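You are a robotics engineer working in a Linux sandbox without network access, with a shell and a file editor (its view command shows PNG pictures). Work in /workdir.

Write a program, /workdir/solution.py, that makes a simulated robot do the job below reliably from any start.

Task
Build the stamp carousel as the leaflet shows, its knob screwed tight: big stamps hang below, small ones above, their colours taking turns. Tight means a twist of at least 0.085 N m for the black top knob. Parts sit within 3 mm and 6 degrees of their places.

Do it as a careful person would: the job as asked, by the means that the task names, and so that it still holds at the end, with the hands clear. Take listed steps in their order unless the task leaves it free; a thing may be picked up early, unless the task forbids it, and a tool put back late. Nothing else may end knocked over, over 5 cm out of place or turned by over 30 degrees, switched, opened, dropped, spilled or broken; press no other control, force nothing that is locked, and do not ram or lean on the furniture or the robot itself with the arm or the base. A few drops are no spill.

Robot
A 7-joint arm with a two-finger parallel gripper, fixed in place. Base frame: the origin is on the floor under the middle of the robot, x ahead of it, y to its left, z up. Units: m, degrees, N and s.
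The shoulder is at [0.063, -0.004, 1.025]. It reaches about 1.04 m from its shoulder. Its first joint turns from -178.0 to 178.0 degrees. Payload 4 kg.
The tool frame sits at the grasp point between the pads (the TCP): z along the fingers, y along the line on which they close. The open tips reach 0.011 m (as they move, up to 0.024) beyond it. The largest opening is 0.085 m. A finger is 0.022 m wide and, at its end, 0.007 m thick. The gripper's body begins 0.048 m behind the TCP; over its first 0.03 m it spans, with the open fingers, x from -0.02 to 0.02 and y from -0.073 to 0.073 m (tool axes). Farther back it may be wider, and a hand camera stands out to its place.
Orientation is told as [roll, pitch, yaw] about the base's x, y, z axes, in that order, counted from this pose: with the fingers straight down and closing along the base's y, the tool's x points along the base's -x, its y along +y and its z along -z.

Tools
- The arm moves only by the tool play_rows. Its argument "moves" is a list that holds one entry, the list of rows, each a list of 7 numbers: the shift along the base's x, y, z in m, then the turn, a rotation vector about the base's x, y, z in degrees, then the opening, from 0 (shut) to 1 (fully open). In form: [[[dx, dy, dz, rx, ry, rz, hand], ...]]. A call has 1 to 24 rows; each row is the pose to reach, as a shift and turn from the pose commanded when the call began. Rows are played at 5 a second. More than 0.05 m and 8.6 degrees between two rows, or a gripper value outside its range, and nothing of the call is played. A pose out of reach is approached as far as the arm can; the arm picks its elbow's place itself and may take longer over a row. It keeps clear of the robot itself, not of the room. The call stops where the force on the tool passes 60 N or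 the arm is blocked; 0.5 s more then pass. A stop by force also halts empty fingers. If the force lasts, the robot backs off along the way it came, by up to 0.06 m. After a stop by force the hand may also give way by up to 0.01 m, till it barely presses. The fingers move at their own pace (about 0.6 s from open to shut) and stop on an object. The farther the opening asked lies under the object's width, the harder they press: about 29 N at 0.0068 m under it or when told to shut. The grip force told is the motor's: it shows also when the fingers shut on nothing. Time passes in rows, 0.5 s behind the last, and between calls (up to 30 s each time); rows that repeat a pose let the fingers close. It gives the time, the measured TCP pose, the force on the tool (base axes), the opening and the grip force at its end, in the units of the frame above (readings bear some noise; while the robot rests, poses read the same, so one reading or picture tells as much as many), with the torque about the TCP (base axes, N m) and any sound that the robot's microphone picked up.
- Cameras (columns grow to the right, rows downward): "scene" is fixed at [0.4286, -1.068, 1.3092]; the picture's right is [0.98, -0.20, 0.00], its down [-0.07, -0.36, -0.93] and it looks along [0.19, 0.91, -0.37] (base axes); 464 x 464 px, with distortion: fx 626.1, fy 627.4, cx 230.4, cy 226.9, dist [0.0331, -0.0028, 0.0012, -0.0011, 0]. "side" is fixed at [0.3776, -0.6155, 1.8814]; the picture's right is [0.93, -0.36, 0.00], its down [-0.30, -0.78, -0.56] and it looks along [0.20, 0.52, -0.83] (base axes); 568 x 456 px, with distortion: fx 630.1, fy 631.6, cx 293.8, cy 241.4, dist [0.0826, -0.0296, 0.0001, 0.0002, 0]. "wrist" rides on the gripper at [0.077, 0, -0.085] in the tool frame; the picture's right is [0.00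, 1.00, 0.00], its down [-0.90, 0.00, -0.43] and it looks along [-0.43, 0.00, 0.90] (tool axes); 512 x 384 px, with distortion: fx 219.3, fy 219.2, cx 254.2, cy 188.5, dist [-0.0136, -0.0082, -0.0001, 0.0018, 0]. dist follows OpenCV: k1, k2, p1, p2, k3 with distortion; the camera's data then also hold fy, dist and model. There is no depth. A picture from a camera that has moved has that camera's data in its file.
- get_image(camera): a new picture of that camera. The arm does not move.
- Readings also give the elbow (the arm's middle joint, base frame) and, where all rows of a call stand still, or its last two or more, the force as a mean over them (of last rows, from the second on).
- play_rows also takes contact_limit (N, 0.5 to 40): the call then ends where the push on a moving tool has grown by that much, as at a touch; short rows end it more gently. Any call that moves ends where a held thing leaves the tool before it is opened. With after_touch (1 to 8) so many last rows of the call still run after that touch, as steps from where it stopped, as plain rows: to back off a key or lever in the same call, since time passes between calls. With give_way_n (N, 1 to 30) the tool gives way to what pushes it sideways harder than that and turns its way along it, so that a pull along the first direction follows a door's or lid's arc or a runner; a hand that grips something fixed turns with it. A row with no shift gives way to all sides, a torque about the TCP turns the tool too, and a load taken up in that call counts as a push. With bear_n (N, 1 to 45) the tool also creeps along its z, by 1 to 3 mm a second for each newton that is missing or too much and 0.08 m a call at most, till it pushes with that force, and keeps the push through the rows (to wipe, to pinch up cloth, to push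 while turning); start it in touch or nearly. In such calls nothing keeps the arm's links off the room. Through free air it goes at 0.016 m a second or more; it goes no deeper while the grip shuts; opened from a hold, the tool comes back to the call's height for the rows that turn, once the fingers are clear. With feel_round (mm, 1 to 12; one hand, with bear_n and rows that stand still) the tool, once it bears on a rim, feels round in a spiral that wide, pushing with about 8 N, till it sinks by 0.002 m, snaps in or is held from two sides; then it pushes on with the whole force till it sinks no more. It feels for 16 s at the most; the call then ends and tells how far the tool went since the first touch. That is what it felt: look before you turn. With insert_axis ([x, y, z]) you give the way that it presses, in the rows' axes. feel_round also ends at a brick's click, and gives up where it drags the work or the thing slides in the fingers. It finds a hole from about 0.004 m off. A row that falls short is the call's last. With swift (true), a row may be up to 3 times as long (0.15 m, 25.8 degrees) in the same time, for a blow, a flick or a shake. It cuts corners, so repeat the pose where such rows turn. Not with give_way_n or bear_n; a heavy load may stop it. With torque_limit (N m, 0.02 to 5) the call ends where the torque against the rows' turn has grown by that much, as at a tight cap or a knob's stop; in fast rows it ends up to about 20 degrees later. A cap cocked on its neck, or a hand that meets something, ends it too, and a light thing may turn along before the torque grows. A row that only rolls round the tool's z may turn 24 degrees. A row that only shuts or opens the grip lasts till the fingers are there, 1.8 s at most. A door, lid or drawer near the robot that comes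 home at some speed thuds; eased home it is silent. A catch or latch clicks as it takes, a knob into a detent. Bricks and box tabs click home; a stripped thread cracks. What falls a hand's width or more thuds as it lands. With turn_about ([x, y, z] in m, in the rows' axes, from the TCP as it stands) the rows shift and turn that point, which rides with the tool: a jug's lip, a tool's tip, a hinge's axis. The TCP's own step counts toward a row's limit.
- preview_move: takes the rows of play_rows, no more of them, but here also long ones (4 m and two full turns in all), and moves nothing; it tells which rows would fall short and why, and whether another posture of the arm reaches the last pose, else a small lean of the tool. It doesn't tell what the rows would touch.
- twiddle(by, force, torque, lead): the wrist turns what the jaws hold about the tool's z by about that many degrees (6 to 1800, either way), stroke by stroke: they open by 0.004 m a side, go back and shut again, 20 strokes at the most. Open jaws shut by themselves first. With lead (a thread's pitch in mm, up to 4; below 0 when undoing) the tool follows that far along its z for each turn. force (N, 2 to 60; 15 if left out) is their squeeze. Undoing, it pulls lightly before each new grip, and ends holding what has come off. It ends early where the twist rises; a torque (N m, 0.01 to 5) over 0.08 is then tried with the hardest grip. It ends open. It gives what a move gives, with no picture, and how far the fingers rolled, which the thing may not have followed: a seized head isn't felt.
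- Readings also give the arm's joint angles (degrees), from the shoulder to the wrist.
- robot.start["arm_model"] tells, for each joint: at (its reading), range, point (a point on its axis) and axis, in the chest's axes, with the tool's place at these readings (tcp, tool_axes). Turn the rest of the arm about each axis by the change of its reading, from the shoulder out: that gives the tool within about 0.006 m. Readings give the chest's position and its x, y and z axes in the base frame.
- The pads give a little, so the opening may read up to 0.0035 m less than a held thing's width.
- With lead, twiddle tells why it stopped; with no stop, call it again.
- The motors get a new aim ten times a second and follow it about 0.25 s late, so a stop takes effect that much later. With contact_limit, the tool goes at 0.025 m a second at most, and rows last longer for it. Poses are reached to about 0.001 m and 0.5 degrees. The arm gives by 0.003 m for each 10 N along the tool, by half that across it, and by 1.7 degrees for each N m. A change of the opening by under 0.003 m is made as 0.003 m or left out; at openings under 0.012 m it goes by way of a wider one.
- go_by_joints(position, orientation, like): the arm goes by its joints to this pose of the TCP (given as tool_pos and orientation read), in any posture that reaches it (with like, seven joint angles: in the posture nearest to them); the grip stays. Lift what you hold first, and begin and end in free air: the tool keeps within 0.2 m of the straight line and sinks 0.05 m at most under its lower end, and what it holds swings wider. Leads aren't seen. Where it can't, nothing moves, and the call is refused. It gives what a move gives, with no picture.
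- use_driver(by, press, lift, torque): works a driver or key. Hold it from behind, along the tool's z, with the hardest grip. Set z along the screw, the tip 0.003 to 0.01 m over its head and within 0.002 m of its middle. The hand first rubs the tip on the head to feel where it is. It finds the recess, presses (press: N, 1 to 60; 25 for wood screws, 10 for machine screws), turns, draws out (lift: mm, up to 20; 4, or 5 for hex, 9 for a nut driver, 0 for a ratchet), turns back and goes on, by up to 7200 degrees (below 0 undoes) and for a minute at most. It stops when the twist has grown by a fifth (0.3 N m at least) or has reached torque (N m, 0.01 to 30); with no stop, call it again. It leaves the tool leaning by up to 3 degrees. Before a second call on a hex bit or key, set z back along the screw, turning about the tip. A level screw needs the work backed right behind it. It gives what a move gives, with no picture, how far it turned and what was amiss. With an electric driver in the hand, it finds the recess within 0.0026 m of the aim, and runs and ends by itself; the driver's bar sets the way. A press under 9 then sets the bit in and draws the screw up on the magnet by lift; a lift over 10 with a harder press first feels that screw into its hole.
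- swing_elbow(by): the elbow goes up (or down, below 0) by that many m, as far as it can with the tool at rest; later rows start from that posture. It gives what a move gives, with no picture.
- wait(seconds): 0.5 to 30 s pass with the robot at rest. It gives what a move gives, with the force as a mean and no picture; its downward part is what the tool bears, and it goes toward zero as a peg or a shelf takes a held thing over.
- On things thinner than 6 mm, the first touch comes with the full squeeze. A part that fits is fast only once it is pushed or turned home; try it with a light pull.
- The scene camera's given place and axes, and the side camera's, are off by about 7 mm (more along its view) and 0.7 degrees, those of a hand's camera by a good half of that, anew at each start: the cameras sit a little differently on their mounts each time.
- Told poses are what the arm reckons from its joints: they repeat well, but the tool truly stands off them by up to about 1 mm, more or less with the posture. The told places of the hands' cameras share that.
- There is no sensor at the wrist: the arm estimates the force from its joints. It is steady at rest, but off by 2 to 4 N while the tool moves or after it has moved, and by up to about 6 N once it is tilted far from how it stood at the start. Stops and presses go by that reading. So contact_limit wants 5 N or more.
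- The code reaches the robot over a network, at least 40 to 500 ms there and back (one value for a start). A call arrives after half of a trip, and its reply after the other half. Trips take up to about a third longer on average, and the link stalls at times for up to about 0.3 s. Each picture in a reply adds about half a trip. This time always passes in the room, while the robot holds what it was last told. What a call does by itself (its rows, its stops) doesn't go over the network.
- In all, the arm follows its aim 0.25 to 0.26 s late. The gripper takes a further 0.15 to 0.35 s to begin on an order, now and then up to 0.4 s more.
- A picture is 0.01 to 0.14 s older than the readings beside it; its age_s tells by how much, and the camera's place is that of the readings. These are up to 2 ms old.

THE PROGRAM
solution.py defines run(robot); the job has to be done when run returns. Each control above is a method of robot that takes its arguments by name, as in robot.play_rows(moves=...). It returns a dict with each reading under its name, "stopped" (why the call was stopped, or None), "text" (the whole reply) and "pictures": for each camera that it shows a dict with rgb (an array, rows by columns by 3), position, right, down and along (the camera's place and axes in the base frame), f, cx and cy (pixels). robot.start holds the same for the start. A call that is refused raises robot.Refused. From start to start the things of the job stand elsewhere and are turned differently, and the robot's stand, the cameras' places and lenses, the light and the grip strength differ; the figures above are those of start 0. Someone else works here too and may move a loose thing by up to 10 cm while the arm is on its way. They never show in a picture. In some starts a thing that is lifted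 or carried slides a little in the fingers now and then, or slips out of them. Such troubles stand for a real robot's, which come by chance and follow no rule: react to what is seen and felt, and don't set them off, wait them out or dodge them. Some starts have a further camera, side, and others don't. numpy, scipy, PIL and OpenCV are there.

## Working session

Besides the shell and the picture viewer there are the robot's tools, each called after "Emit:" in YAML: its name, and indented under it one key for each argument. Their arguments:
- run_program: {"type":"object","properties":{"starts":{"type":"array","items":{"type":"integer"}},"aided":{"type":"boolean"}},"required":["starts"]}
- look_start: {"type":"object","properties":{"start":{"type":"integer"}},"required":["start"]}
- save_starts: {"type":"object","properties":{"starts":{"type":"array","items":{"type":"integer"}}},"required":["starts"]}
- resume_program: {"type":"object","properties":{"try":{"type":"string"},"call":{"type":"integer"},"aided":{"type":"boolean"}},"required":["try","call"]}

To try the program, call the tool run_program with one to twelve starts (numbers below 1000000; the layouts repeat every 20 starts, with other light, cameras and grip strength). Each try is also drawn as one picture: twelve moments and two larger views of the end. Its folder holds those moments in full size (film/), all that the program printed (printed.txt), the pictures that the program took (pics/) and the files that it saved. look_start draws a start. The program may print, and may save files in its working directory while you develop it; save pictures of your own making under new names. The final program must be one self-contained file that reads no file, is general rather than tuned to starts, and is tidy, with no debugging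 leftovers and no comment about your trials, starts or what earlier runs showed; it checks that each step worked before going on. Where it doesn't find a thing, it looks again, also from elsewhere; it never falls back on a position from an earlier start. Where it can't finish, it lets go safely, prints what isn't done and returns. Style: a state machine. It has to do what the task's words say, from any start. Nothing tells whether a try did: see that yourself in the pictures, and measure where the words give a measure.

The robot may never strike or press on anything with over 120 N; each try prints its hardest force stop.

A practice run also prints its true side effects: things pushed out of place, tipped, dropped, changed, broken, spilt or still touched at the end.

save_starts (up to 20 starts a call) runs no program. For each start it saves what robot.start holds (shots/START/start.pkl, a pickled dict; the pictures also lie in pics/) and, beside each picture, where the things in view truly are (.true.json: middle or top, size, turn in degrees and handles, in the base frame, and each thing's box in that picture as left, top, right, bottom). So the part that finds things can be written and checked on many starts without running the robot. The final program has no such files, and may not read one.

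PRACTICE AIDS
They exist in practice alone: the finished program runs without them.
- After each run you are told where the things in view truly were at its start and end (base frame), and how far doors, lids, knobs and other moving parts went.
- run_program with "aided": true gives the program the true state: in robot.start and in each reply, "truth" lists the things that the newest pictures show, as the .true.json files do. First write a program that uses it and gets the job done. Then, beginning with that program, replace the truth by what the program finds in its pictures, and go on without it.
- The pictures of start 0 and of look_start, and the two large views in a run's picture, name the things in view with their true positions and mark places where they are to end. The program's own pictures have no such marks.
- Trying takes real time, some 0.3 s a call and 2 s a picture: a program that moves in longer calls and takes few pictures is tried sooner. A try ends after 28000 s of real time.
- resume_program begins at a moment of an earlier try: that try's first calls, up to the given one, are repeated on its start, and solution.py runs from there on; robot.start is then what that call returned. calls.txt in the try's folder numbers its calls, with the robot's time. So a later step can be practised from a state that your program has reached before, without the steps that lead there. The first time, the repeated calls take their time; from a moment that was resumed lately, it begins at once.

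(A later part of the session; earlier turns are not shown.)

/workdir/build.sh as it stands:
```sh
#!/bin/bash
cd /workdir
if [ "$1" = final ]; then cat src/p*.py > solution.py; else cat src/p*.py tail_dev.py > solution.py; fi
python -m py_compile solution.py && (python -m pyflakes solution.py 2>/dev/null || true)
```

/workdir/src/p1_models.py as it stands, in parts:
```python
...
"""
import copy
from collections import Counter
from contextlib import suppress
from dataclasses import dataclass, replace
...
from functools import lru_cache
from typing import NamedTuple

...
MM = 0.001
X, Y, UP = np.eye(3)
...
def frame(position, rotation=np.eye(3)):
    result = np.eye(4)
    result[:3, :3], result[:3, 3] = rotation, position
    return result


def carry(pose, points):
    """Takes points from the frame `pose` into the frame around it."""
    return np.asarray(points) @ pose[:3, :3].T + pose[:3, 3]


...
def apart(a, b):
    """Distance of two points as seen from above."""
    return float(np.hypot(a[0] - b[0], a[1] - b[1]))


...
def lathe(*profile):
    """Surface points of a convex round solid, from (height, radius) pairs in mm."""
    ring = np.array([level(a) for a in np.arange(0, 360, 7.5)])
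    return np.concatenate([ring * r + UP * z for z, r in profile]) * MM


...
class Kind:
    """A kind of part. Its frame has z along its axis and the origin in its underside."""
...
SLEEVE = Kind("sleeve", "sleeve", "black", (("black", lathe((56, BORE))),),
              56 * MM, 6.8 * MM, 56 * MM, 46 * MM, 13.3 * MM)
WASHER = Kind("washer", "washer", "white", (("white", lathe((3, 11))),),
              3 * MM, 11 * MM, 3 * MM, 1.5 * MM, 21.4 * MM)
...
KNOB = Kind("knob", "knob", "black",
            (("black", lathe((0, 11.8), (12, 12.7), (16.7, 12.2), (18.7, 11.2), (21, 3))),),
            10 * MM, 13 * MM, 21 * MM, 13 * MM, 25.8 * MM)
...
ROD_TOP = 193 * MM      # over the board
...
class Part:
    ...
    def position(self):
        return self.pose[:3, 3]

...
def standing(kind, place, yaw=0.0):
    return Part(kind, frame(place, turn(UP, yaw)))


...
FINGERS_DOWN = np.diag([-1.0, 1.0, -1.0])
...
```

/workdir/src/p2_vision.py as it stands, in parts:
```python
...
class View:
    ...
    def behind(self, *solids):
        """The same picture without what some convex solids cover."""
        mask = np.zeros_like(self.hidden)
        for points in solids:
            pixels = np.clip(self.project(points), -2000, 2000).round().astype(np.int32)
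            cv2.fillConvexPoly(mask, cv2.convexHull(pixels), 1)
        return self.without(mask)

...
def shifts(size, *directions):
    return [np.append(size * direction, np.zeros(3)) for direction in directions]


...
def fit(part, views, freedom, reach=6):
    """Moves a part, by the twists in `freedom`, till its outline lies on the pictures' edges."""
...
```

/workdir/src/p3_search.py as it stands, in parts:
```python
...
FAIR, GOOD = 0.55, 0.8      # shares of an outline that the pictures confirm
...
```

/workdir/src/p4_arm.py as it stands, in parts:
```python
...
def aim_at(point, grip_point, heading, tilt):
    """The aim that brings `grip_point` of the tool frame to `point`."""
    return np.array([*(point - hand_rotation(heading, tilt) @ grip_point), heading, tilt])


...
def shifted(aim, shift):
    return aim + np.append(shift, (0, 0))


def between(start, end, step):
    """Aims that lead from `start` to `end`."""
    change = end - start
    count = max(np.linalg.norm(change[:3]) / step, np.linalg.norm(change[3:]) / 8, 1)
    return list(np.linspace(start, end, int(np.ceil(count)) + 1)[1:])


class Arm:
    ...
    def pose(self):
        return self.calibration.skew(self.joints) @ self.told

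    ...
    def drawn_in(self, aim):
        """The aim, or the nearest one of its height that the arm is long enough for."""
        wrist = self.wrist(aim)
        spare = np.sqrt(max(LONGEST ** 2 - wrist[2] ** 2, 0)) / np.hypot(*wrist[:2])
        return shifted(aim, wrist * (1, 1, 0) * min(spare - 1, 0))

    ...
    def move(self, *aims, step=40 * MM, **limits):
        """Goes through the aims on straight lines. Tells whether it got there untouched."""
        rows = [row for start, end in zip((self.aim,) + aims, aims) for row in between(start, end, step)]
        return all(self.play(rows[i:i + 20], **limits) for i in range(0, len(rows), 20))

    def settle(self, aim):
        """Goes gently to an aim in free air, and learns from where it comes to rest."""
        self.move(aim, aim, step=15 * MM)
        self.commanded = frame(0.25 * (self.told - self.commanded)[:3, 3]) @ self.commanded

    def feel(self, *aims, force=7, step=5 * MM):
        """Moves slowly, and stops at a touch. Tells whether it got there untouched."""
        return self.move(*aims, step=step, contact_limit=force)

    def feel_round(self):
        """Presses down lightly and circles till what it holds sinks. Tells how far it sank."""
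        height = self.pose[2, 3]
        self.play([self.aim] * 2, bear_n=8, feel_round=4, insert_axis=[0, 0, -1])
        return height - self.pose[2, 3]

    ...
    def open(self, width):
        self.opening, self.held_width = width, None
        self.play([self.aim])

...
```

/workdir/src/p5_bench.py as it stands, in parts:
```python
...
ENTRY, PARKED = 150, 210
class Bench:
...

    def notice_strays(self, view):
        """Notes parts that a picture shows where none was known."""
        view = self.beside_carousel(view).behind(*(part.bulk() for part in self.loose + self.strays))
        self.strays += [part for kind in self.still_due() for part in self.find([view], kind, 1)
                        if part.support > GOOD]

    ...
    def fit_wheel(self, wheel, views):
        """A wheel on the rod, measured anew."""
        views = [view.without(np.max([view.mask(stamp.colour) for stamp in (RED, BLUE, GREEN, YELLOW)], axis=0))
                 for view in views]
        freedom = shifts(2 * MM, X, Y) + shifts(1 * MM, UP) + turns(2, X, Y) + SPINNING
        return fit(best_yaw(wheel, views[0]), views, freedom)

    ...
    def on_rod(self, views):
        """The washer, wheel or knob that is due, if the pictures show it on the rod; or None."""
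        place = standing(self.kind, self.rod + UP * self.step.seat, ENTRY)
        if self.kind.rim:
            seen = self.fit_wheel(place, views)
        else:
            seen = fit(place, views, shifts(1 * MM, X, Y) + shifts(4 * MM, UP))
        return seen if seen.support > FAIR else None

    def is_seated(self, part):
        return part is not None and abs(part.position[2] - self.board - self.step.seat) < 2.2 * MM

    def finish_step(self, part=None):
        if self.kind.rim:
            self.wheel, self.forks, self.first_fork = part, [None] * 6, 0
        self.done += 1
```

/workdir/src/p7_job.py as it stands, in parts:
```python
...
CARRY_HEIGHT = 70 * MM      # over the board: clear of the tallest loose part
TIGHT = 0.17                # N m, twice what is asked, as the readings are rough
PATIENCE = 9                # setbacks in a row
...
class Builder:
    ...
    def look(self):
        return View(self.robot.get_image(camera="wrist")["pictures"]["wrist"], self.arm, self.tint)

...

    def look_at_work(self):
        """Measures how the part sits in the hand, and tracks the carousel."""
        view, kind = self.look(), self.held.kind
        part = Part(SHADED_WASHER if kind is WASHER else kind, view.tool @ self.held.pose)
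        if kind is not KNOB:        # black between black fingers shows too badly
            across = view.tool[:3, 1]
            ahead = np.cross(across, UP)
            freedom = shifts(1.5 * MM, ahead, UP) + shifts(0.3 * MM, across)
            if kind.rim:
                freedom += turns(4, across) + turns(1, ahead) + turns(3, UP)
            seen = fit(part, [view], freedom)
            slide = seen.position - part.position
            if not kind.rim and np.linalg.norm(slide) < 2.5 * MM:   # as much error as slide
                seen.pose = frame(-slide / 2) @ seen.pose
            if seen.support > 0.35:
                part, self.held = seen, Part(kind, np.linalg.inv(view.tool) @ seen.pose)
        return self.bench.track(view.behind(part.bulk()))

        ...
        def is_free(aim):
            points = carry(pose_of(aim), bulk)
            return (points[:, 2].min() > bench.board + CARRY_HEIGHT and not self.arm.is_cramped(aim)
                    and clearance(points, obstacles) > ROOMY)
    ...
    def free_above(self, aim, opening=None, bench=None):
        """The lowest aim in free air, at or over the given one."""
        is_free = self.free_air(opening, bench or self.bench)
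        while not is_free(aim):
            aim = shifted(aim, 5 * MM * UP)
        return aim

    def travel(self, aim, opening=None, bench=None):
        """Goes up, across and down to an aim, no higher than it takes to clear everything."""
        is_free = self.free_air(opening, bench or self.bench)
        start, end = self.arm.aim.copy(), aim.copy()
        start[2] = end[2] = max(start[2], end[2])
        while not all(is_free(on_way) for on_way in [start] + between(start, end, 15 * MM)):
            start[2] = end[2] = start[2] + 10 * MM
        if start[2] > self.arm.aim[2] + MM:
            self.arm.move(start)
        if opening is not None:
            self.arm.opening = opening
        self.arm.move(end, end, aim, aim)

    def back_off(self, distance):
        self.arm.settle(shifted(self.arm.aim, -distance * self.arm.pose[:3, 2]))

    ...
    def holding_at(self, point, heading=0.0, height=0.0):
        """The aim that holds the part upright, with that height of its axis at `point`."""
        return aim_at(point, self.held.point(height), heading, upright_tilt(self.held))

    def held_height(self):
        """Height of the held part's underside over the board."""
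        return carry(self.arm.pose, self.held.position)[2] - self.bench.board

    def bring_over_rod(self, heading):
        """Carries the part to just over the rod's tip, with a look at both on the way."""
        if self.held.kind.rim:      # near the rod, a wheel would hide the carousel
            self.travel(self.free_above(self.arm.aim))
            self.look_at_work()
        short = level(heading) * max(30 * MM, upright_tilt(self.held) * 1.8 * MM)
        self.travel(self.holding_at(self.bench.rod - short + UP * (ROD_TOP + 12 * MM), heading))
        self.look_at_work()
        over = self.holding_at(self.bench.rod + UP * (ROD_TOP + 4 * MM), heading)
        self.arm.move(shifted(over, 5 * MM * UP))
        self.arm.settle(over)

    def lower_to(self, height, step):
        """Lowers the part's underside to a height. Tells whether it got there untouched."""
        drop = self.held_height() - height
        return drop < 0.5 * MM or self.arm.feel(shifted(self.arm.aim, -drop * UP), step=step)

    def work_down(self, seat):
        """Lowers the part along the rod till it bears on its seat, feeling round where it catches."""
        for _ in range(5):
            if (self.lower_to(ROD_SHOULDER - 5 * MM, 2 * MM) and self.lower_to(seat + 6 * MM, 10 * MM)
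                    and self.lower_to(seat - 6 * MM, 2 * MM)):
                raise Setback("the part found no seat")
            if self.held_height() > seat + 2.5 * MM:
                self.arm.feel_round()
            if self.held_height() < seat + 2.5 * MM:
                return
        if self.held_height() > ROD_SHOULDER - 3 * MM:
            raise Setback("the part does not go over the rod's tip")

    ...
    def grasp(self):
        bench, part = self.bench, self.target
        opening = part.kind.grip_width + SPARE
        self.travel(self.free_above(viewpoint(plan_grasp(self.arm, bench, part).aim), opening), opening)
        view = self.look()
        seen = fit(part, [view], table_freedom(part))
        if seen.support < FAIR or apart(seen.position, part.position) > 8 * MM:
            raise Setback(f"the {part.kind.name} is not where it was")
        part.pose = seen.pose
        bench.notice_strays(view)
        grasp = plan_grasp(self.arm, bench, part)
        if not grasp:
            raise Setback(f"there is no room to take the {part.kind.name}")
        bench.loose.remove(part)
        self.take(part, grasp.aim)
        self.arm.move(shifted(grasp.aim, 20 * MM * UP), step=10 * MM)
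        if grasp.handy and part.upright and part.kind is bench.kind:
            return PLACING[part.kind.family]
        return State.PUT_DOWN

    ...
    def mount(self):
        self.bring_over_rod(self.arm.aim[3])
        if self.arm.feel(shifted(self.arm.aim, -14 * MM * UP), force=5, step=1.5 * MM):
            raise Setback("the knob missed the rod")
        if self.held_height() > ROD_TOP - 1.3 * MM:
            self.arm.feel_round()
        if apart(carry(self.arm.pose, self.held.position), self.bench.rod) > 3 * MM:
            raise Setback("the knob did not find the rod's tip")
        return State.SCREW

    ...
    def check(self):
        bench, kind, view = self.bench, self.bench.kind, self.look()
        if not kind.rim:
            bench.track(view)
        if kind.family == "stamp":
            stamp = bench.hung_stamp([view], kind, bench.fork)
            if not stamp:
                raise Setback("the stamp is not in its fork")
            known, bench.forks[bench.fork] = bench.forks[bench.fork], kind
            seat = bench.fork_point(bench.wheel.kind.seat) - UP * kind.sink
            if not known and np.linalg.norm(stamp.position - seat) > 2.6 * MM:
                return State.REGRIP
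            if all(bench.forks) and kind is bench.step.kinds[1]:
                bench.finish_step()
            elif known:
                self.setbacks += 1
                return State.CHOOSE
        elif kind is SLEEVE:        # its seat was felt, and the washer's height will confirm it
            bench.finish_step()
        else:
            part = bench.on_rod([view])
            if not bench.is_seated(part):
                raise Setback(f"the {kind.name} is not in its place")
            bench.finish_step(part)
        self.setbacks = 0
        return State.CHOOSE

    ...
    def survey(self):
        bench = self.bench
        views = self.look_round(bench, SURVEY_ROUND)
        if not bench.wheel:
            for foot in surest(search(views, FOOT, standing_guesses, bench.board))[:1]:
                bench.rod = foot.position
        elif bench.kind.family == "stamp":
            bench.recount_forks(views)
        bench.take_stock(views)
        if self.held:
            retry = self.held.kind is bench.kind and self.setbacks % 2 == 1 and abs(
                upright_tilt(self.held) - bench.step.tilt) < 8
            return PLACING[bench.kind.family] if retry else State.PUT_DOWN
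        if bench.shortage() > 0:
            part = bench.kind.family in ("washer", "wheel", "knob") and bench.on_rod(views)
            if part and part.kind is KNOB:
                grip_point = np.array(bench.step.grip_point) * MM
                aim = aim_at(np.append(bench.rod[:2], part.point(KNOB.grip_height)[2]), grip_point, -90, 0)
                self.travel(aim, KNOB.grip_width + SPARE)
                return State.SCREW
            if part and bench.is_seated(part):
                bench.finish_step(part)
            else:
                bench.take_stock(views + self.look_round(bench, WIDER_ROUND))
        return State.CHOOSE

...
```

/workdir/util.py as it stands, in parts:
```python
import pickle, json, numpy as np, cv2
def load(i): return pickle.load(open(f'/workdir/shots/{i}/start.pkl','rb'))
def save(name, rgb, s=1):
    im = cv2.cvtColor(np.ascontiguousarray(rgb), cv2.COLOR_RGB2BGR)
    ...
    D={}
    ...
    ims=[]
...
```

```bash
cd /workdir && cat > ed.py <<'E'
def sub(f,a,b,n=1):
    f='/workdir/src/'+f; s=open(f).read(); assert s.count(a)==n,(f,a,s.count(a)); open(f,'w').write(s.replace(a,b))
E
python - <<'E'
from ed import sub
sub('p1_models.py','''WASHER = Kind("washer"''','''SLEEVE_RIM = replace(SLEEVE, solids=(("white", lathe((56, 6.8))),))
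WASHER = Kind("washer"''')
sub('p5_bench.py','''        """The washer, wheel or knob that is due, if the pictures show it on the rod; or None."""
        place = standing(self.kind, self.rod + UP * self.step.seat, ENTRY)
        if self.kind.rim:
            seen = self.fit_wheel(place, views)
        else:
            seen = fit(place, views, shifts(1 * MM, X, Y) + shifts(4 * MM, UP))
        return seen if seen.support > FAIR else None

    def is_seated(self, part):
        return part is not None and abs(part.position[2] - self.board - self.step.seat) < 2.2 * MM
''','''        """The part that is due, if the pictures show it on the rod near its seat; or None."""
        kind, seat = self.kind, self.step.seat
        place = standing(SLEEVE_RIM if kind is SLEEVE else kind, self.rod + UP * seat, ENTRY)
        if kind.rim:
            seen = self.fit_wheel(place, views)
        elif kind is KNOB:
            seen = fit(place, views, shifts(1 * MM, X, Y) + shifts(4 * MM, UP))
        else:
            rod = self.rod + lathe(((seat + kind.height) / MM, 3), (ROD_TOP / MM, 3))
            seen = fit(place, [view.behind(rod) for view in views], shifts(1 * MM, X, Y, UP), 3)
        return seen if seen.support > (0.4 if kind is SLEEVE else FAIR) else None

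    def is_seated(self, part):
        return part is not None and abs(part.position[2] - self.board - self.step.seat) < 4 * MM
''')
sub('p5_bench.py','''    def notice_strays(self, view):
        """Notes parts that a picture shows where none was known."""
''','''    def notice_strays(self, view, near):
        """Notes parts that a picture shows round a point, where none was known."""
''')
sub('p5_bench.py','''                        if part.support > GOOD]''','''                        if part.support > GOOD and apart(part.position, near) < 0.15]''')
sub('p7_job.py','bench.notice_strays(view)','bench.notice_strays(view, part.position)')
sub('p7_job.py','''TIGHT = 0.17 ''','''SLIDE = 14 * MM             # so far a part may slide down in the fingers and still be held
TIGHT = 0.17 ''')
sub('p7_job.py','''            aim = shifted(aim, 5 * MM * UP)
        return aim
''','''            aim = self.arm.drawn_in(shifted(aim, 5 * MM * UP))
        return aim
''')
sub('p7_job.py','''        start, end = self.arm.aim.copy(), aim.copy()
        start[2] = end[2] = max(start[2], end[2])
        while not all(is_free(on_way) for on_way in [start] + between(start, end, 15 * MM)):
            start[2] = end[2] = start[2] + 10 * MM
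        if start[2] > self.arm.aim[2] + MM:
''','''        for height in count(max(self.arm.aim[2], aim[2]), 10 * MM):
            start, end = (self.arm.drawn_in(shifted(low, UP * (height - low[2]))) for low in (self.arm.aim, aim))
            if all(is_free(on_way) for on_way in [start] + between(start, end, 15 * MM)):
                break
        if height > self.arm.aim[2] + MM:
''')
sub('p1_models.py','from typing import','from itertools import count\nfrom typing import')
sub('p7_job.py','''        self.arm.settle(shifted(self.arm.aim, -distance * self.arm.pose[:3, 2]))''','''        self.arm.settle(self.arm.drawn_in(shifted(self.arm.aim, -distance * self.arm.pose[:3, 2])))''')
sub('p7_job.py','''        self.travel(self.holding_at(self.bench.rod - short + UP * (ROD_TOP + 12 * MM), heading))
        self.look_at_work()
        over = self.holding_at(self.bench.rod + UP * (ROD_TOP + 4 * MM), heading)
        self.arm.move(shifted(over, 5 * MM * UP))
        self.arm.settle(over)
''','''        self.travel(self.holding_at(self.bench.rod - short + UP * (ROD_TOP + SLIDE + 4 * MM), heading))
        self.look_at_work()
        over = self.holding_at(self.bench.rod + UP * (ROD_TOP + SLIDE), heading)
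        self.arm.move(shifted(over, 4 * MM * UP))
        self.arm.settle(over)
''')
sub('p7_job.py','''self.lower_to(seat + 6 * MM, 10 * MM)''','''self.lower_to(seat + SLIDE, 10 * MM)''')
sub('p7_job.py','''            if self.held_height() > seat + 2.5 * MM:
                self.arm.feel_round()
            if self.held_height() < seat + 2.5 * MM:
                return
''','''            if self.held_height() > seat + SLIDE:
                self.arm.feel_round()
            if self.held_height() < seat + SLIDE:
                return
''')
sub('p7_job.py','''    def bring_over_rod(self, heading):''','''    def bring_over_rod(self, heading=0.0):''')
sub('p7_job.py','''        self.bring_over_rod(self.arm.aim[3])
        if self.arm.feel(shifted(self.arm.aim, -14 * MM * UP), force=5, step=1.5 * MM):
''','''        self.bring_over_rod()
        if self.arm.feel(shifted(self.arm.aim, -(SLIDE + 10 * MM) * UP), force=5, step=1.5 * MM):
''')
sub('p7_job.py','''        elif kind is SLEEVE:        # its seat was felt, and the washer's height will confirm it
            bench.finish_step()
''','')
sub('p7_job.py','''            part = bench.kind.family in ("washer", "wheel", "knob") and bench.on_rod(views)
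''','''            part = bench.kind.family != "stamp" and self.inspect_rod()
''')
sub('p7_job.py','''    def look_at_work(self):''','''    def inspect_rod(self):
        """The part that is due, if a close look shows it on the rod; or None."""
        bench, step = self.bench, self.bench.step
        aim = aim_at(bench.rod + UP * (step.seat + bench.kind.grip_height), UP * 70 * MM, 0, max(step.tilt, 20))
        self.travel(self.free_above(aim))
        return bench.on_rod([self.look()])

    def look_at_work(self):''')
E
./build.sh; grep -n "count" src/p5_bench.py | head
```

```text
113:    def find(self, views, kind, count):
124:            if sum(part.support > 0.85 for part in found) >= count:
126:        return found[:count]
130:        self.loose = [part for kind, count in self.still_due().items() for part in self.find(views, kind, count)]
173:    def recount_forks(self, views):
```

```bash
cd /workdir && python - <<'E'
from ed import sub
sub('p1_models.py','from itertools import count\n','')
sub('p1_models.py','import copy\n','import copy\nimport itertools\n')
sub('p7_job.py','for height in count(','for height in itertools.count(')
E
./build.sh
```

```text
(no output)
```

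Emit:
run_program:
  starts: [8,28,0,20]
  aided: true

```text
start 8: the program ran to its end; ended at 773 s after 421 calls; force stops 0; side effects: none; picture: runs/017_start8/film.png
truly, at the start (base frame, m): carousel foot middle [0.71, 0.021, 0.841], turned -88.0 degrees; steel sleeve middle [0.559, 0.079, 0.772], turned -88.0 degrees; white washer middle [0.612, 0.08, 0.754], turned -88.0 degrees; big stamp wheel middle [0.722, 0.196, 0.756], turned -88.0 degrees; big red stamp middle [0.61, 0.146, 0.773], turned -88.0 degrees; big blue stamp middle [0.552, 0.144, 0.773], turned -88.0 degrees; big red stamp middle [0.608, 0.208, 0.773], turned -88.0 degrees; big blue stamp middle [0.55, 0.206, 0.773], turned -88.0 degrees; big red stamp middle [0.548, 0.268, 0.773], turned -88.0 degrees; big blue stamp middle [0.606, 0.27, 0.773], turned -88.0 degrees; steel sleeve middle [0.562, -0.045, 0.772], turned -88.0 degrees; white washer middle [0.615, -0.044, 0.754], turned -88.0 degrees; small stamp wheel middle [0.74, -0.143, 0.756], turned -88.0 degrees; small green stamp middle [0.617, -0.11, 0.768], turned -88.0 degrees; small yellow stamp middle [0.559, -0.111, 0.768], turned -88.0 degrees; small green stamp middle [0.619, -0.172, 0.768], turned -88.0 degrees
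truly, at the end (base frame, m): carousel foot middle [0.71, 0.021, 0.841], turned -89.0 degrees; steel sleeve middle [0.71, 0.021, 0.871], turned -86.0 degrees; white washer middle [0.711, 0.021, 0.817], turned 65.0 degrees; big stamp wheel middle [0.711, 0.021, 0.831], turned -87.0 degrees; big red stamp middle [0.659, 0.048, 0.81], turned -149.0 degrees; big blue stamp middle [0.708, 0.079, 0.81], turned 152.0 degrees; big red stamp middle [0.759, 0.052, 0.81], turned 90.0 degrees; big blue stamp middle [0.762, -0.006, 0.81], turned 32.0 degrees; big red stamp middle [0.714, -0.037, 0.81], turned -28.0 degrees; big blue stamp middle [0.662, -0.012, 0.81], turned -88.0 degrees; steel sleeve middle [0.711, 0.021, 0.788], turned -95.0 degrees; white washer middle [0.711, 0.021, 0.9], turned 153.0 degrees; small stamp wheel middle [0.71, 0.021, 0.914], turned -90.0 degrees; small green stamp middle [0.675, 0.041, 0.896], turned -151.0 degrees; small yellow stamp middle [0.71, 0.061, 0.896], turned 150.0 degrees; small green stamp middle [0.745, 0.042, 0.896], turned 89.0 degrees
Setback in THREAD: the part slipped out of the fingers
Setback in HANG: the part slipped out of the fingers
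The carousel is built, and its knob is tight.

start 28: the program ran to its end; ended at 735 s after 372 calls; force stops 0; side effects: none; picture: runs/017_start28/film.png
truly, at the start (base frame, m): carousel foot middle [0.71, 0.021, 0.841], turned -88.0 degrees; steel sleeve middle [0.559, 0.079, 0.772], turned -88.0 degrees; white washer middle [0.612, 0.08, 0.754], turned -88.0 degrees; big stamp wheel middle [0.722, 0.196, 0.756], turned -88.0 degrees; big red stamp middle [0.61, 0.146, 0.773], turned -88.0 degrees; big blue stamp middle [0.552, 0.144, 0.773], turned -88.0 degrees; big red stamp middle [0.608, 0.208, 0.773], turned -88.0 degrees; big blue stamp middle [0.55, 0.206, 0.773], turned -88.0 degrees; big red stamp middle [0.548, 0.268, 0.773], turned -88.0 degrees; big blue stamp middle [0.606, 0.27, 0.773], turned -88.0 degrees; steel sleeve middle [0.562, -0.045, 0.772], turned -88.0 degrees; white washer middle [0.615, -0.044, 0.754], turned -88.0 degrees; small stamp wheel middle [0.74, -0.143, 0.756], turned -88.0 degrees; small green stamp middle [0.617, -0.11, 0.768], turned -88.0 degrees; small yellow stamp middle [0.559, -0.111, 0.768], turned -88.0 degrees; small green stamp middle [0.619, -0.172, 0.768], turned -88.0 degrees
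truly, at the end (base frame, m): carousel foot middle [0.71, 0.021, 0.841], turned -89.0 degrees; steel sleeve middle [0.711, 0.02, 0.788], turned -119.0 degrees; white washer middle [0.71, 0.021, 0.9], turned -168.0 degrees; big stamp wheel middle [0.71, 0.02, 0.831], turned -87.0 degrees; big red stamp middle [0.659, 0.046, 0.81], turned -148.0 degrees; big blue stamp middle [0.708, 0.079, 0.81], turned 152.0 degrees; big red stamp middle [0.759, 0.052, 0.81], turned 92.0 degrees; big blue stamp middle [0.763, -0.006, 0.81], turned 33.0 degrees; big red stamp middle [0.714, -0.038, 0.81], turned -27.0 degrees; big blue stamp middle [0.662, -0.012, 0.81], turned -87.0 degrees; steel sleeve middle [0.71, 0.021, 0.871], turned -89.0 degrees; white washer middle [0.711, 0.021, 0.817], turned -133.0 degrees; small stamp wheel middle [0.71, 0.021, 0.914], turned -90.0 degrees; small green stamp middle [0.675, 0.04, 0.896], turned -148.0 degrees; small yellow stamp middle [0.71, 0.06, 0.896], turned 148.0 degrees; small green stamp middle [0.745, 0.041, 0.896], turned 89.0 degrees
The carousel is built, and its knob is tight.

start 0: the program ran to its end; ended at 767 s after 376 calls; force stops 0; side effects: none; picture: runs/017_start0/film.png
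truly, at the start (base frame, m): carousel foot middle [0.722, 0.023, 0.841], turned -89.0 degrees; steel sleeve middle [0.57, 0.081, 0.772], turned -89.0 degrees; white washer middle [0.623, 0.082, 0.754], turned -89.0 degrees; big stamp wheel middle [0.734, 0.198, 0.756], turned -89.0 degrees; big red stamp middle [0.622, 0.148, 0.773], turned -89.0 degrees; big blue stamp middle [0.564, 0.147, 0.773], turned -89.0 degrees; big red stamp middle [0.62, 0.21, 0.773], turned -89.0 degrees; big blue stamp middle [0.562, 0.209, 0.773], turned -89.0 degrees; big red stamp middle [0.56, 0.271, 0.773], turned -89.0 degrees; big blue stamp middle [0.618, 0.272, 0.773], turned -89.0 degrees; steel sleeve middle [0.573, -0.043, 0.772], turned -89.0 degrees; white washer middle [0.626, -0.041, 0.754], turned -89.0 degrees; small stamp wheel middle [0.751, -0.141, 0.756], turned -89.0 degrees; small green stamp middle [0.628, -0.107, 0.768], turned -89.0 degrees; small yellow stamp middle [0.57, -0.109, 0.768], turned -89.0 degrees; small green stamp middle [0.63, -0.169, 0.768], turned -89.0 degrees
truly, at the end (base frame, m): carousel foot middle [0.722, 0.023, 0.841], turned -89.0 degrees; steel sleeve middle [0.722, 0.023, 0.871], turned -86.0 degrees; white washer middle [0.722, 0.023, 0.817], turned 74.0 degrees; big stamp wheel middle [0.722, 0.023, 0.831], turned -88.0 degrees; big red stamp middle [0.67, 0.05, 0.81], turned -148.0 degrees; big blue stamp middle [0.72, 0.082, 0.81], turned 150.0 degrees; big red stamp middle [0.772, 0.054, 0.81], turned 91.0 degrees; big blue stamp middle [0.774, -0.004, 0.81], turned 33.0 degrees; big red stamp middle [0.725, -0.035, 0.81], turned -27.0 degrees; big blue stamp middle [0.673, -0.009, 0.81], turned -87.0 degrees; steel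 sleeve middle [0.722, 0.023, 0.788], turned -60.0 degrees; white washer middle [0.722, 0.023, 0.9], turned -155.0 degrees; small stamp wheel middle [0.722, 0.023, 0.914], turned -90.0 degrees; small green stamp middle [0.687, 0.043, 0.896], turned -150.0 degrees; small yellow stamp middle [0.722, 0.063, 0.896], turned 148.0 degrees; small green stamp middle [0.757, 0.043, 0.896], turned 89.0 degrees
The carousel is built, and its knob is tight.

start 20: the program ran to its end; ended at 771 s after 378 calls; force stops 0; side effects: none; picture: runs/017_start20/film.png
truly, at the start (base frame, m): carousel foot middle [0.722, 0.023, 0.841], turned -89.0 degrees; steel sleeve middle [0.57, 0.081, 0.772], turned -89.0 degrees; white washer middle [0.623, 0.082, 0.754], turned -89.0 degrees; big stamp wheel middle [0.734, 0.198, 0.756], turned -89.0 degrees; big red stamp middle [0.622, 0.148, 0.773], turned -89.0 degrees; big blue stamp middle [0.564, 0.147, 0.773], turned -89.0 degrees; big red stamp middle [0.62, 0.21, 0.773], turned -89.0 degrees; big blue stamp middle [0.562, 0.209, 0.773], turned -89.0 degrees; big red stamp middle [0.56, 0.271, 0.773], turned -89.0 degrees; big blue stamp middle [0.618, 0.272, 0.773], turned -89.0 degrees; steel sleeve middle [0.573, -0.043, 0.772], turned -89.0 degrees; white washer middle [0.626, -0.041, 0.754], turned -89.0 degrees; small stamp wheel middle [0.751, -0.141, 0.756], turned -89.0 degrees; small green stamp middle [0.628, -0.107, 0.768], turned -89.0 degrees; small yellow stamp middle [0.57, -0.109, 0.768], turned -89.0 degrees; small green stamp middle [0.63, -0.169, 0.768], turned -89.0 degrees
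truly, at the end (base frame, m): carousel foot middle [0.722, 0.023, 0.841], turned -89.0 degrees; steel sleeve middle [0.721, 0.023, 0.871], turned -87.0 degrees; white washer middle [0.722, 0.023, 0.9], turned -127.0 degrees; big stamp wheel middle [0.722, 0.023, 0.831], turned -87.0 degrees; big red stamp middle [0.671, 0.049, 0.81], turned -148.0 degrees; big blue stamp middle [0.719, 0.08, 0.81], turned 152.0 degrees; big red stamp middle [0.771, 0.055, 0.81], turned 93.0 degrees; big blue stamp middle [0.774, -0.003, 0.81], turned 33.0 degrees; big red stamp middle [0.726, -0.035, 0.81], turned -27.0 degrees; big blue stamp middle [0.673, -0.01, 0.81], turned -87.0 degrees; steel sleeve middle [0.722, 0.023, 0.788], turned -103.0 degrees; white washer middle [0.722, 0.023, 0.817], turned -129.0 degrees; small stamp wheel middle [0.722, 0.023, 0.914], turned -90.0 degrees; small green stamp middle [0.687, 0.042, 0.896], turned -149.0 degrees; small yellow stamp middle [0.722, 0.063, 0.896], turned 150.0 degrees; small green stamp middle [0.757, 0.043, 0.896], turned 89.0 degrees
The carousel is built, and its knob is tight.
```

```bash
cd /workdir && cat > slides.py <<'E'
from dev import *
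import sys
def tool(r): return frame(r['tool_pos'],Rotation.from_euler('xyz',r['orientation'],degrees=True).as_matrix()@FINGERS_DOWN)
for run in sys.argv[1:]:
    C=pickle.load(open(f'runs/{run}/calls.pkl','rb')); held=None; print(run)
    for n,(name,kw,r) in enumerate(C):
        if name!='play_rows' or not isinstance(r,dict): continue
        T=tool(r); tr=r.get('truth') or []
        grip=r['finger_force']>15 and r['grip_width']>0.005
        near=sorted(((np.linalg.norm(np.array(t['centre'])-T[:3,3]),t['name'],t) for t in tr if 'centre' in t and 'foot' not in t['name']),key=lambda e:e[0])
        if grip and near and near[0][0]<0.06:
            cands=[e for e in near if e[0]<0.06 and (held is None or e[1]==held[0])]
            if not cands: continue
            t=cands[0][2]; p=carry(np.linalg.inv(T),np.array(t['centre']))
            if held is None: held=(t['name'],p,p,n)
            elif np.linalg.norm(p-held[2])>1.6*MM:
                print('  ',n,held[0],'since',held[3],'moved (world mm)',T[:3,:3]@(p-held[1])*1000,'at',r['tool_pos'],'w',r['grip_width'],list(kw)[1:]); held=(held[0],held[1],p,held[3])
        elif not grip:
            if held and r['grip_width']<0.005: print('  ',n,held[0],'since',held[3],'LOST at',r['tool_pos'],r.get('heard'),(r['stopped'] or '')[:50])
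            held=None
E
python slides.py 017_start8 017_start28 017_start0 017_start20; python - <<'E'
import pickle
C=pickle.load(open('/workdir/runs/017_start8/calls.pkl','rb')); print(C[30][2]['truth'][:2]); print([t['name'] for t in C[30][2]['truth']])
E
grep -n "AFTER" -B3 -A3 runs/017_start8/trace.txt | cut -c1-200; grep "   rod" runs/017_start8/trace.txt | cut -c1-700
```

```text
017_start8
   63 big stamp wheel since 58 LOST at [0.7137, 0.1978, 0.9347] None stopped in row 3: the held thing left the tool; th
   117 big blue stamp since 116 moved (world mm) [-0.77 -0.04 -4.11] at [0.5482, 0.1454, 0.8327] w 0.0204 []
   187 big blue stamp since 184 LOST at [0.6253, 0.0707, 0.9219] thud stopped in row 7: the held thing left the tool; th
   334 small stamp wheel since 333 moved (world mm) [ 0.45 42.    1.13] at [0.6729, -0.0003, 0.9443] w 0.0163 ['contact_limit']
   335 small stamp wheel since 333 moved (world mm) [ 0.56 41.67  7.8 ] at [0.6728, 0.0001, 0.9376] w 0.0163 []
   351 small stamp wheel since 350 moved (world mm) [-0.76 40.5   1.23] at [0.6722, -0.0005, 0.9443] w 0.0163 ['contact_limit']
   352 small stamp wheel since 350 moved (world mm) [-0.19 40.28  8.27] at [0.6717, -0.0002, 0.9373] w 0.0163 []
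   368 small stamp wheel since 367 moved (world mm) [-0.96 41.1   0.83] at [0.6735, 0.0002, 0.9447] w 0.0163 ['contact_limit']
   369 small stamp wheel since 367 moved (world mm) [-0.29 41.07  7.57] at [0.6729, 0.0003, 0.938] w 0.0163 []
017_start28
   296 small stamp wheel since 295 moved (world mm) [ 0.4 40.9  0.7] at [0.6727, -0.0007, 0.9431] w 0.0164 ['contact_limit']
   297 small stamp wheel since 295 moved (world mm) [ 0.45 40.8   6.97] at [0.6727, -0.0006, 0.9369] w 0.0164 []
   313 small stamp wheel since 312 moved (world mm) [ 0.05 39.9   0.93] at [0.6724, -0.0002, 0.9429] w 0.0164 ['contact_limit']
   314 small stamp wheel since 312 moved (world mm) [-0.08 39.83  7.33] at [0.6725, -0.0002, 0.9365] w 0.0164 []
   330 small stamp wheel since 329 moved (world mm) [-0.57 41.47  0.8 ] at [0.6732, -0.0004, 0.9435] w 0.0164 ['contact_limit']
   331 small stamp wheel since 329 moved (world mm) [-0.  41.5  8. ] at [0.6726, -0.0005, 0.9363] w 0.0164 []
017_start0
   44 white washer since 41 moved (world mm) [-3.65  0.4   0.26] at [0.6171, 0.023, 0.9715] w 0.0209 []
   70 big stamp wheel since 59 moved (world mm) [-1.71 -0.05 -6.04] at [0.7146, 0.0235, 0.8652] w 0.0187 ['contact_limit']
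   82 big red stamp since 80 moved (world mm) [-0.2  -0.54 -1.9 ] at [0.617, 0.1488, 0.9305] w 0.0205 []
   297 small stamp wheel since 296 moved (world mm) [-0.02 40.77  1.23] at [0.6835, 0.002, 0.9438] w 0.0166 ['contact_limit']
   298 small stamp wheel since 296 moved (world mm) [-0.05 40.5   7.73] at [0.6835, 0.0022, 0.9373] w 0.0166 []
   314 small stamp wheel since 313 moved (world mm) [-0.26 41.77  1.  ] at [0.6834, 0.0019, 0.9432] w 0.0166 ['contact_limit']
   315 small stamp wheel since 313 moved (world mm) [-0.4 41.6  7.8] at [0.6835, 0.002, 0.9364] w 0.0166 []
   331 small stamp wheel since 330 moved (world mm) [ 0.05 40.7   0.43] at [0.6837, 0.0026, 0.944] w 0.0166 ['contact_limit']
   332 small stamp wheel since 330 moved (world mm) [ 0.25 41.2   7.43] at [0.6835, 0.0021, 0.937] w 0.0166 []
017_start20
   296 small stamp wheel since 295 moved (world mm) [ 0.3 41.2  0.9] at [0.6837, 0.0013, 0.9436] w 0.0164 ['contact_limit']
   297 small stamp wheel since 295 moved (world mm) [ 0.1 40.8  7.4] at [0.6839, 0.0017, 0.9371] w 0.0164 []
   313 small stamp wheel since 312 moved (world mm) [-0.1 40.4  0.9] at [0.6828, 0.0016, 0.9433] w 0.0164 ['contact_limit']
   314 small stamp wheel since 312 moved (world mm) [-0.6 40.5  7.6] at [0.6833, 0.0015, 0.9366] w 0.0164 []
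   330 small stamp wheel since 329 moved (world mm) [-0.17 41.07  1.2 ] at [0.6835, 0.0015, 0.9436] w 0.0164 ['contact_limit']
   331 small stamp wheel since 329 moved (world mm) [ 0.13 40.77  7.  ] at [0.6832, 0.0018, 0.9378] w 0.0164 []
[{'name': 'carousel foot', 'centre': [0.71, 0.021, 0.841], 'size': [0.122, 0.122, 0.193], 'yaw': -88.0, 'tilt': 0, 'foot_top_z': [0.744, 0.937]}, {'name': 'steel sleeve', 'centre': [0.559, 0.079, 0.772], 'size': [0.013, 0.014, 0.056], 'yaw': -88.0, 'tilt': 0, 'foot_top_z': [0.744, 0.8]}]
['carousel foot', 'steel sleeve', 'white washer', 'big stamp wheel', 'big red stamp', 'big blue stamp', 'big red stamp', 'big blue stamp', 'big red stamp', 'big blue stamp', 'steel sleeve', 'white washer', 'small stamp wheel', 'small green stamp', 'small yellow stamp', 'small green stamp']
57-     fit look_at_work big wheel at [0.7217 0.1973 0.8141] d [-0.1  0.3  0.3] lean [0.1 0.2] yaw -28.5 sup 0.92/172
58-     fit track foot at [0.7097 0.0211 0.7441] d [-0.3 -0.3  0. ] lean [0. 0.]  sup 0.95/94
59-   call 63 play_rows {} [0.7137, 0.1978, 0.9347] F [2.6, -2.1, -1.1] w 0.0 stopped in row 3: the held thing left the tool; the commande {}
60:AFTER t=110.3 step=2 fork=0 the part slipped out of the fingers State.THREAD
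61-RECOVER t=110.3 step=2 fork=0
62-     settle [0.7134, 0.1977, 0.9339, -0.032, 29.9315] err [ 0.2 -0.1  0.2] F [2.8, -2.4, -1.0]
63-SURVEY t=112.6 step=2 fork=0
--
203-   STRAYS [('knob', np.False_, [0.481, 0.175, 0.757], np.float64(0.86))]
204-HANG t=278.5 step=3 fork=1
205-   call 187 play_rows {} [0.6253, 0.0707, 0.9219] F [1.7, -0.1, -1.3] w 0.0 stopped in row 7: the held thing left the tool; the commande {'heard': 'thud'}
206:AFTER t=281.6 step=3 fork=1 the part slipped out of the fingers State.HANG
207-RECOVER t=281.6 step=3 fork=1
208-     settle [0.625, 0.0706, 0.9212, 0.0613, 19.9204] err [ 0.1 -0.2  0.1] F [0.9, -0.6, -1.6]
209-SURVEY t=283.8 step=3 fork=1
   rod [0.7101 0.0211 0.7441] yaw 1.6 [] sleeve [562, -45, 744] 0.97; sleeve [558, 79, 744] 0.97; washer [611, 81, 753] 1.00; washer [615, -43, 753] 1.00; big wheel [722, 197, 744] 0.97; big red [610, 147, 744] 0.99; big red [548, 269, 744] 0.91; big red [608, 209, 744] 0.90; big blue [606, 271, 744] 0.99; big blue [551, 145, 744] 0.98; big blue [550, 207, 744] 0.97; small wheel [740, -143, 744] 0.92; small green [562, -236, 744] 1.00; small green [617, -110, 744] 1.00; small green [618, -172, 744] 0.99; small yellow [620, -234, 744] 0.99; small yellow [560, -173, 744] 0.99; small yellow [558, -111, 744] 0.98; knob [580, 18, 744] 0.99
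   rod [0.7103 0.0213 0.7441] yaw 1.6 [] big wheel [721, 196, 744] 0.96; big red [608, 209, 744] 0.98; big red [610, 147, 744] 0.98; big red [548, 269, 744] 0.96; big blue [550, 207, 744] 1.00; big blue [552, 146, 744] 1.00; big blue [606, 271, 744] 0.98; sleeve [559, 79, 744] 1.00; washer [615, -43, 753] 1.00; small wheel [740, -143, 744] 0.88; small green [618, -171, 744] 1.00; small green [562, -235, 744] 1.00; small green [617, -109, 744] 1.00; small yellow [560, -173, 744] 1.00; small yellow [620, -233, 744] 0.97; small yellow [558, -111, 744] 0.96; knob [580, 18, 744] 1.00
   rod [0.7098 0.0214 0.7441] yaw 1.6 ['red', None, 'red', 'blue', 'red', 'blue'] big blue [622, 120, 744] 1.00; sleeve [559, 79, 744] 1.00; washer [615, -43, 753] 1.00; small wheel [740, -143, 744] 0.87; small green [562, -235, 744] 1.00; small green [618, -171, 744] 1.00; small green [616, -109, 744] 1.00; small yellow [620, -233, 744] 1.00; small yellow [560, -173, 744] 0.98; small yellow [558, -111, 744] 0.98; knob [580, 18, 744] 1.00
```

```bash
cd /workdir && cat > t5.py <<'E'
from dev import *
def tool(r): return frame(r['tool_pos'],Rotation.from_euler('xyz',r['orientation'],degrees=True).as_matrix()@FINGERS_DOWN)
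def show(run,a,b,nm):
    C=pickle.load(open(f'runs/{run}/calls.pkl','rb'))
    for n in range(a,b):
        name,kw,r=C[n]
        if name!='play_rows': continue
        T=tool(r); t=min((t for t in r['truth'] if nm in t['name']),key=lambda t:np.linalg.norm(t['centre']-T[:3,3]),default=None)
        if t: print(run,n,r['time_s'],r['tool_pos'],r['orientation'],'rel',carry(np.linalg.inv(T),np.array(t['centre']))*1000,t['centre'],'tilt',t['tilt'],'w',r['grip_width'],list(kw)[1:],(r['stopped'] or '')[:20])
show('017_start0',41,52,'washer'); show('017_start0',66,73,'big stamp wheel'); show('017_start0',80,86,'big red');show('017_start8',116,123,'big blue')
E
python t5.py; grep -n "look_at_work" runs/017_start0/trace.txt | sed -n '2,5p' | cut -c1-160;  grep -n "look_at_work" runs/017_start8/trace.txt | sed -n '6,8p' | cut -c1-160
```

```text
017_start0 41 78.8 [0.6235, 0.0715, 0.7698] [0.2, 52.2, -89.8] rel [-4.65  0.48 18.16] [0.624, 0.083, 0.755] tilt 0 w 0.022 [] 
017_start0 42 80.0 [0.6236, 0.0716, 0.7894] [0.2, 52.1, -89.8] rel [-5.15 -0.62 18.46] [0.623, 0.083, 0.774] tilt 0 w 0.022 [] 
017_start0 43 81.7 [0.6231, 0.0715, 0.9723] [0.1, 52.1, -89.8] rel [-5.01 -0.09 18.47] [0.623, 0.083, 0.957] tilt 0 w 0.022 [] 
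017_start0 44 85.5 [0.6171, 0.023, 0.9715] [-0.3, 52.4, 179.9] rel [-6.67  0.07 15.11] [0.625, 0.023, 0.957] tilt 0 w 0.0209 [] 
017_start0 46 87.1 [0.7153, 0.0241, 0.9711] [-0.2, 52.2, 179.9] rel [-7.21  0.14 15.34] [0.723, 0.024, 0.956] tilt 1 w 0.0209 [] 
017_start0 47 88.2 [0.7148, 0.0235, 0.9676] [-0.2, 52.2, 180.0] rel [-7.12  0.55 14.64] [0.722, 0.023, 0.953] tilt 1 w 0.0209 [] 
017_start0 48 91.9 [0.7143, 0.0237, 0.9387] [-0.2, 52.2, 179.9] rel [-6.9  -0.26 15.09] [0.722, 0.024, 0.924] tilt 1 w 0.0209 ['contact_limit'] 
017_start0 49 96.3 [0.7142, 0.024, 0.8465] [-0.2, 52.2, 179.9] rel [-6.68  0.04 15.05] [0.722, 0.024, 0.832] tilt 1 w 0.0209 ['contact_limit'] 
017_start0 50 99.3 [0.7145, 0.0237, 0.8323] [-0.1, 52.6, -180.0] rel [-7.6   0.73 15.25] [0.722, 0.023, 0.817] tilt 0 w 0.0209 ['contact_limit'] stopped in row 10: t
017_start0 51 100.7 [0.7145, 0.0237, 0.8323] [-0.3, 52.1, 179.9] rel [-7.47  0.77 15.31] [0.722, 0.023, 0.817] tilt 0 w 0.0328 [] 
017_start0 67 121.8 [0.7147, 0.0239, 0.9869] [-0.1, 30.2, 179.8] rel [-3.34  0.91 22.24] [0.723, 0.023, 0.966] tilt 0 w 0.0191 [] 
017_start0 68 122.9 [0.7144, 0.0236, 0.983] [-0.2, 30.2, 179.8] rel [-3.99  0.65 21.97] [0.722, 0.023, 0.962] tilt 0 w 0.0191 [] 
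017_start0 69 126.6 [0.7145, 0.0233, 0.9555] [-0.1, 30.2, 179.8] rel [-4.33  0.31 22.35] [0.722, 0.023, 0.934] tilt 0 w 0.0191 ['contact_limit'] 
017_start0 70 130.9 [0.7146, 0.0235, 0.8652] [-0.1, 30.3, 179.8] rel [-8.2   0.52 26.71] [0.721, 0.023, 0.838] tilt 0 w 0.0187 ['contact_limit'] 
017_start0 71 133.2 [0.7147, 0.0239, 0.8576] [-0.1, 30.2, 179.8] rel [-7.07  0.92 26.66] [0.722, 0.023, 0.831] tilt 0 w 0.0187 ['contact_limit'] stopped in row 8: th
017_start0 72 134.6 [0.7147, 0.0239, 0.8575] [-0.1, 30.2, 179.8] rel [-7.02  0.92 26.58] [0.722, 0.023, 0.831] tilt 0 w 0.0302 [] 
017_start0 80 145.6 [0.6178, 0.1492, 0.8126] [0.0, 20.0, -180.0] rel [-9.6   0.2  38.65] [0.622, 0.149, 0.773] tilt 1 w 0.0205 [] 
017_start0 81 146.8 [0.6179, 0.1495, 0.8324] [0.1, 20.0, -179.9] rel [-9.62  0.44 38.43] [0.622, 0.149, 0.793] tilt 1 w 0.0205 [] 
017_start0 82 148.2 [0.617, 0.1488, 0.9305] [0.1, 20.0, -179.9] rel [-10.44   0.74  40.37] [0.621, 0.148, 0.889] tilt 1 w 0.0205 [] 
017_start0 83 150.3 [0.6363, 0.0705, 0.8603] [0.1, 20.0, -180.0] rel [-10.99   0.43  41.02] [0.64, 0.07, 0.818] tilt 1 w 0.0205 [] 
017_start0 85 151.7 [0.6467, 0.0646, 0.8616] [0.1, 20.0, -179.9] rel [-11.13   0.54  40.22] [0.65, 0.064, 0.82] tilt 1 w 0.0205 [] 
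017_start8 116 184.8 [0.5485, 0.1453, 0.8126] [-0.2, 20.2, 179.7] rel [-10.39   0.42  38.37] [0.552, 0.145, 0.773] tilt 1 w 0.0204 [] 
017_start8 117 185.9 [0.5482, 0.1454, 0.8327] [-0.1, 20.3, 179.8] rel [-12.53   0.46  41.96] [0.551, 0.145, 0.789] tilt 1 w 0.0204 [] 
017_start8 118 187.1 [0.5479, 0.1443, 0.9289] [-0.2, 20.2, 179.7] rel [-12.25   0.43  42.27] [0.551, 0.144, 0.885] tilt 1 w 0.0204 [] 
017_start8 119 189.1 [0.6254, 0.067, 0.8592] [-0.2, 20.3, 179.7] rel [-11.96   0.13  42.7 ] [0.629, 0.067, 0.815] tilt 1 w 0.0204 [] 
017_start8 121 190.2 [0.6355, 0.0616, 0.86] [-0.2, 20.2, 179.7] rel [-12.84   0.73  42.16] [0.638, 0.061, 0.816] tilt 1 w 0.0204 [] 
017_start8 122 191.8 [0.6568, 0.0494, 0.8603] [-0.2, 20.2, 179.7] rel [-12.29   0.53  42.68] [0.66, 0.049, 0.816] tilt 1 w 0.0204 ['contact_limit'] 
38:     fit look_at_work washer at [0.6245 0.0227 0.9552] d [-3.8 -0.3 -0.2] lean [-0.3 -0.3]  sup 0.84/58
57:     fit look_at_work big wheel at [0.7337 0.1985 0.819 ] d [-0.7 -0.1  0.4] lean [0.2 0.3] yaw -28.5 sup 0.91/175
60:     fit look_at_work big wheel at [0.6676 0.0237 0.9541] d [0.  0.2 0.1] lean [0.4 0.4] yaw -28.6 sup 0.89/175
78:     fit look_at_work big red stamp at [0.6393 0.0698 0.7894] d [-0.2 -0.2 -2.4] lean [-0.  0.]  sup 0.77/26
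97:     fit look_at_work big red stamp at [0.6269 0.0658 0.789 ] d [-0.8  0.2 -1.1] lean [-0.   0.1]  sup 0.89/27
118:     fit look_at_work big blue stamp at [0.6292 0.0671 0.7885] d [ 0.7  0.2 -2. ] lean [-0.1  0.1]  sup 1.00/25
140:     fit look_at_work big red stamp at [0.6265 0.0676 0.7901] d [-1.1  0.2 -2. ] lean [0.3 0.1]  sup 0.85/27
```

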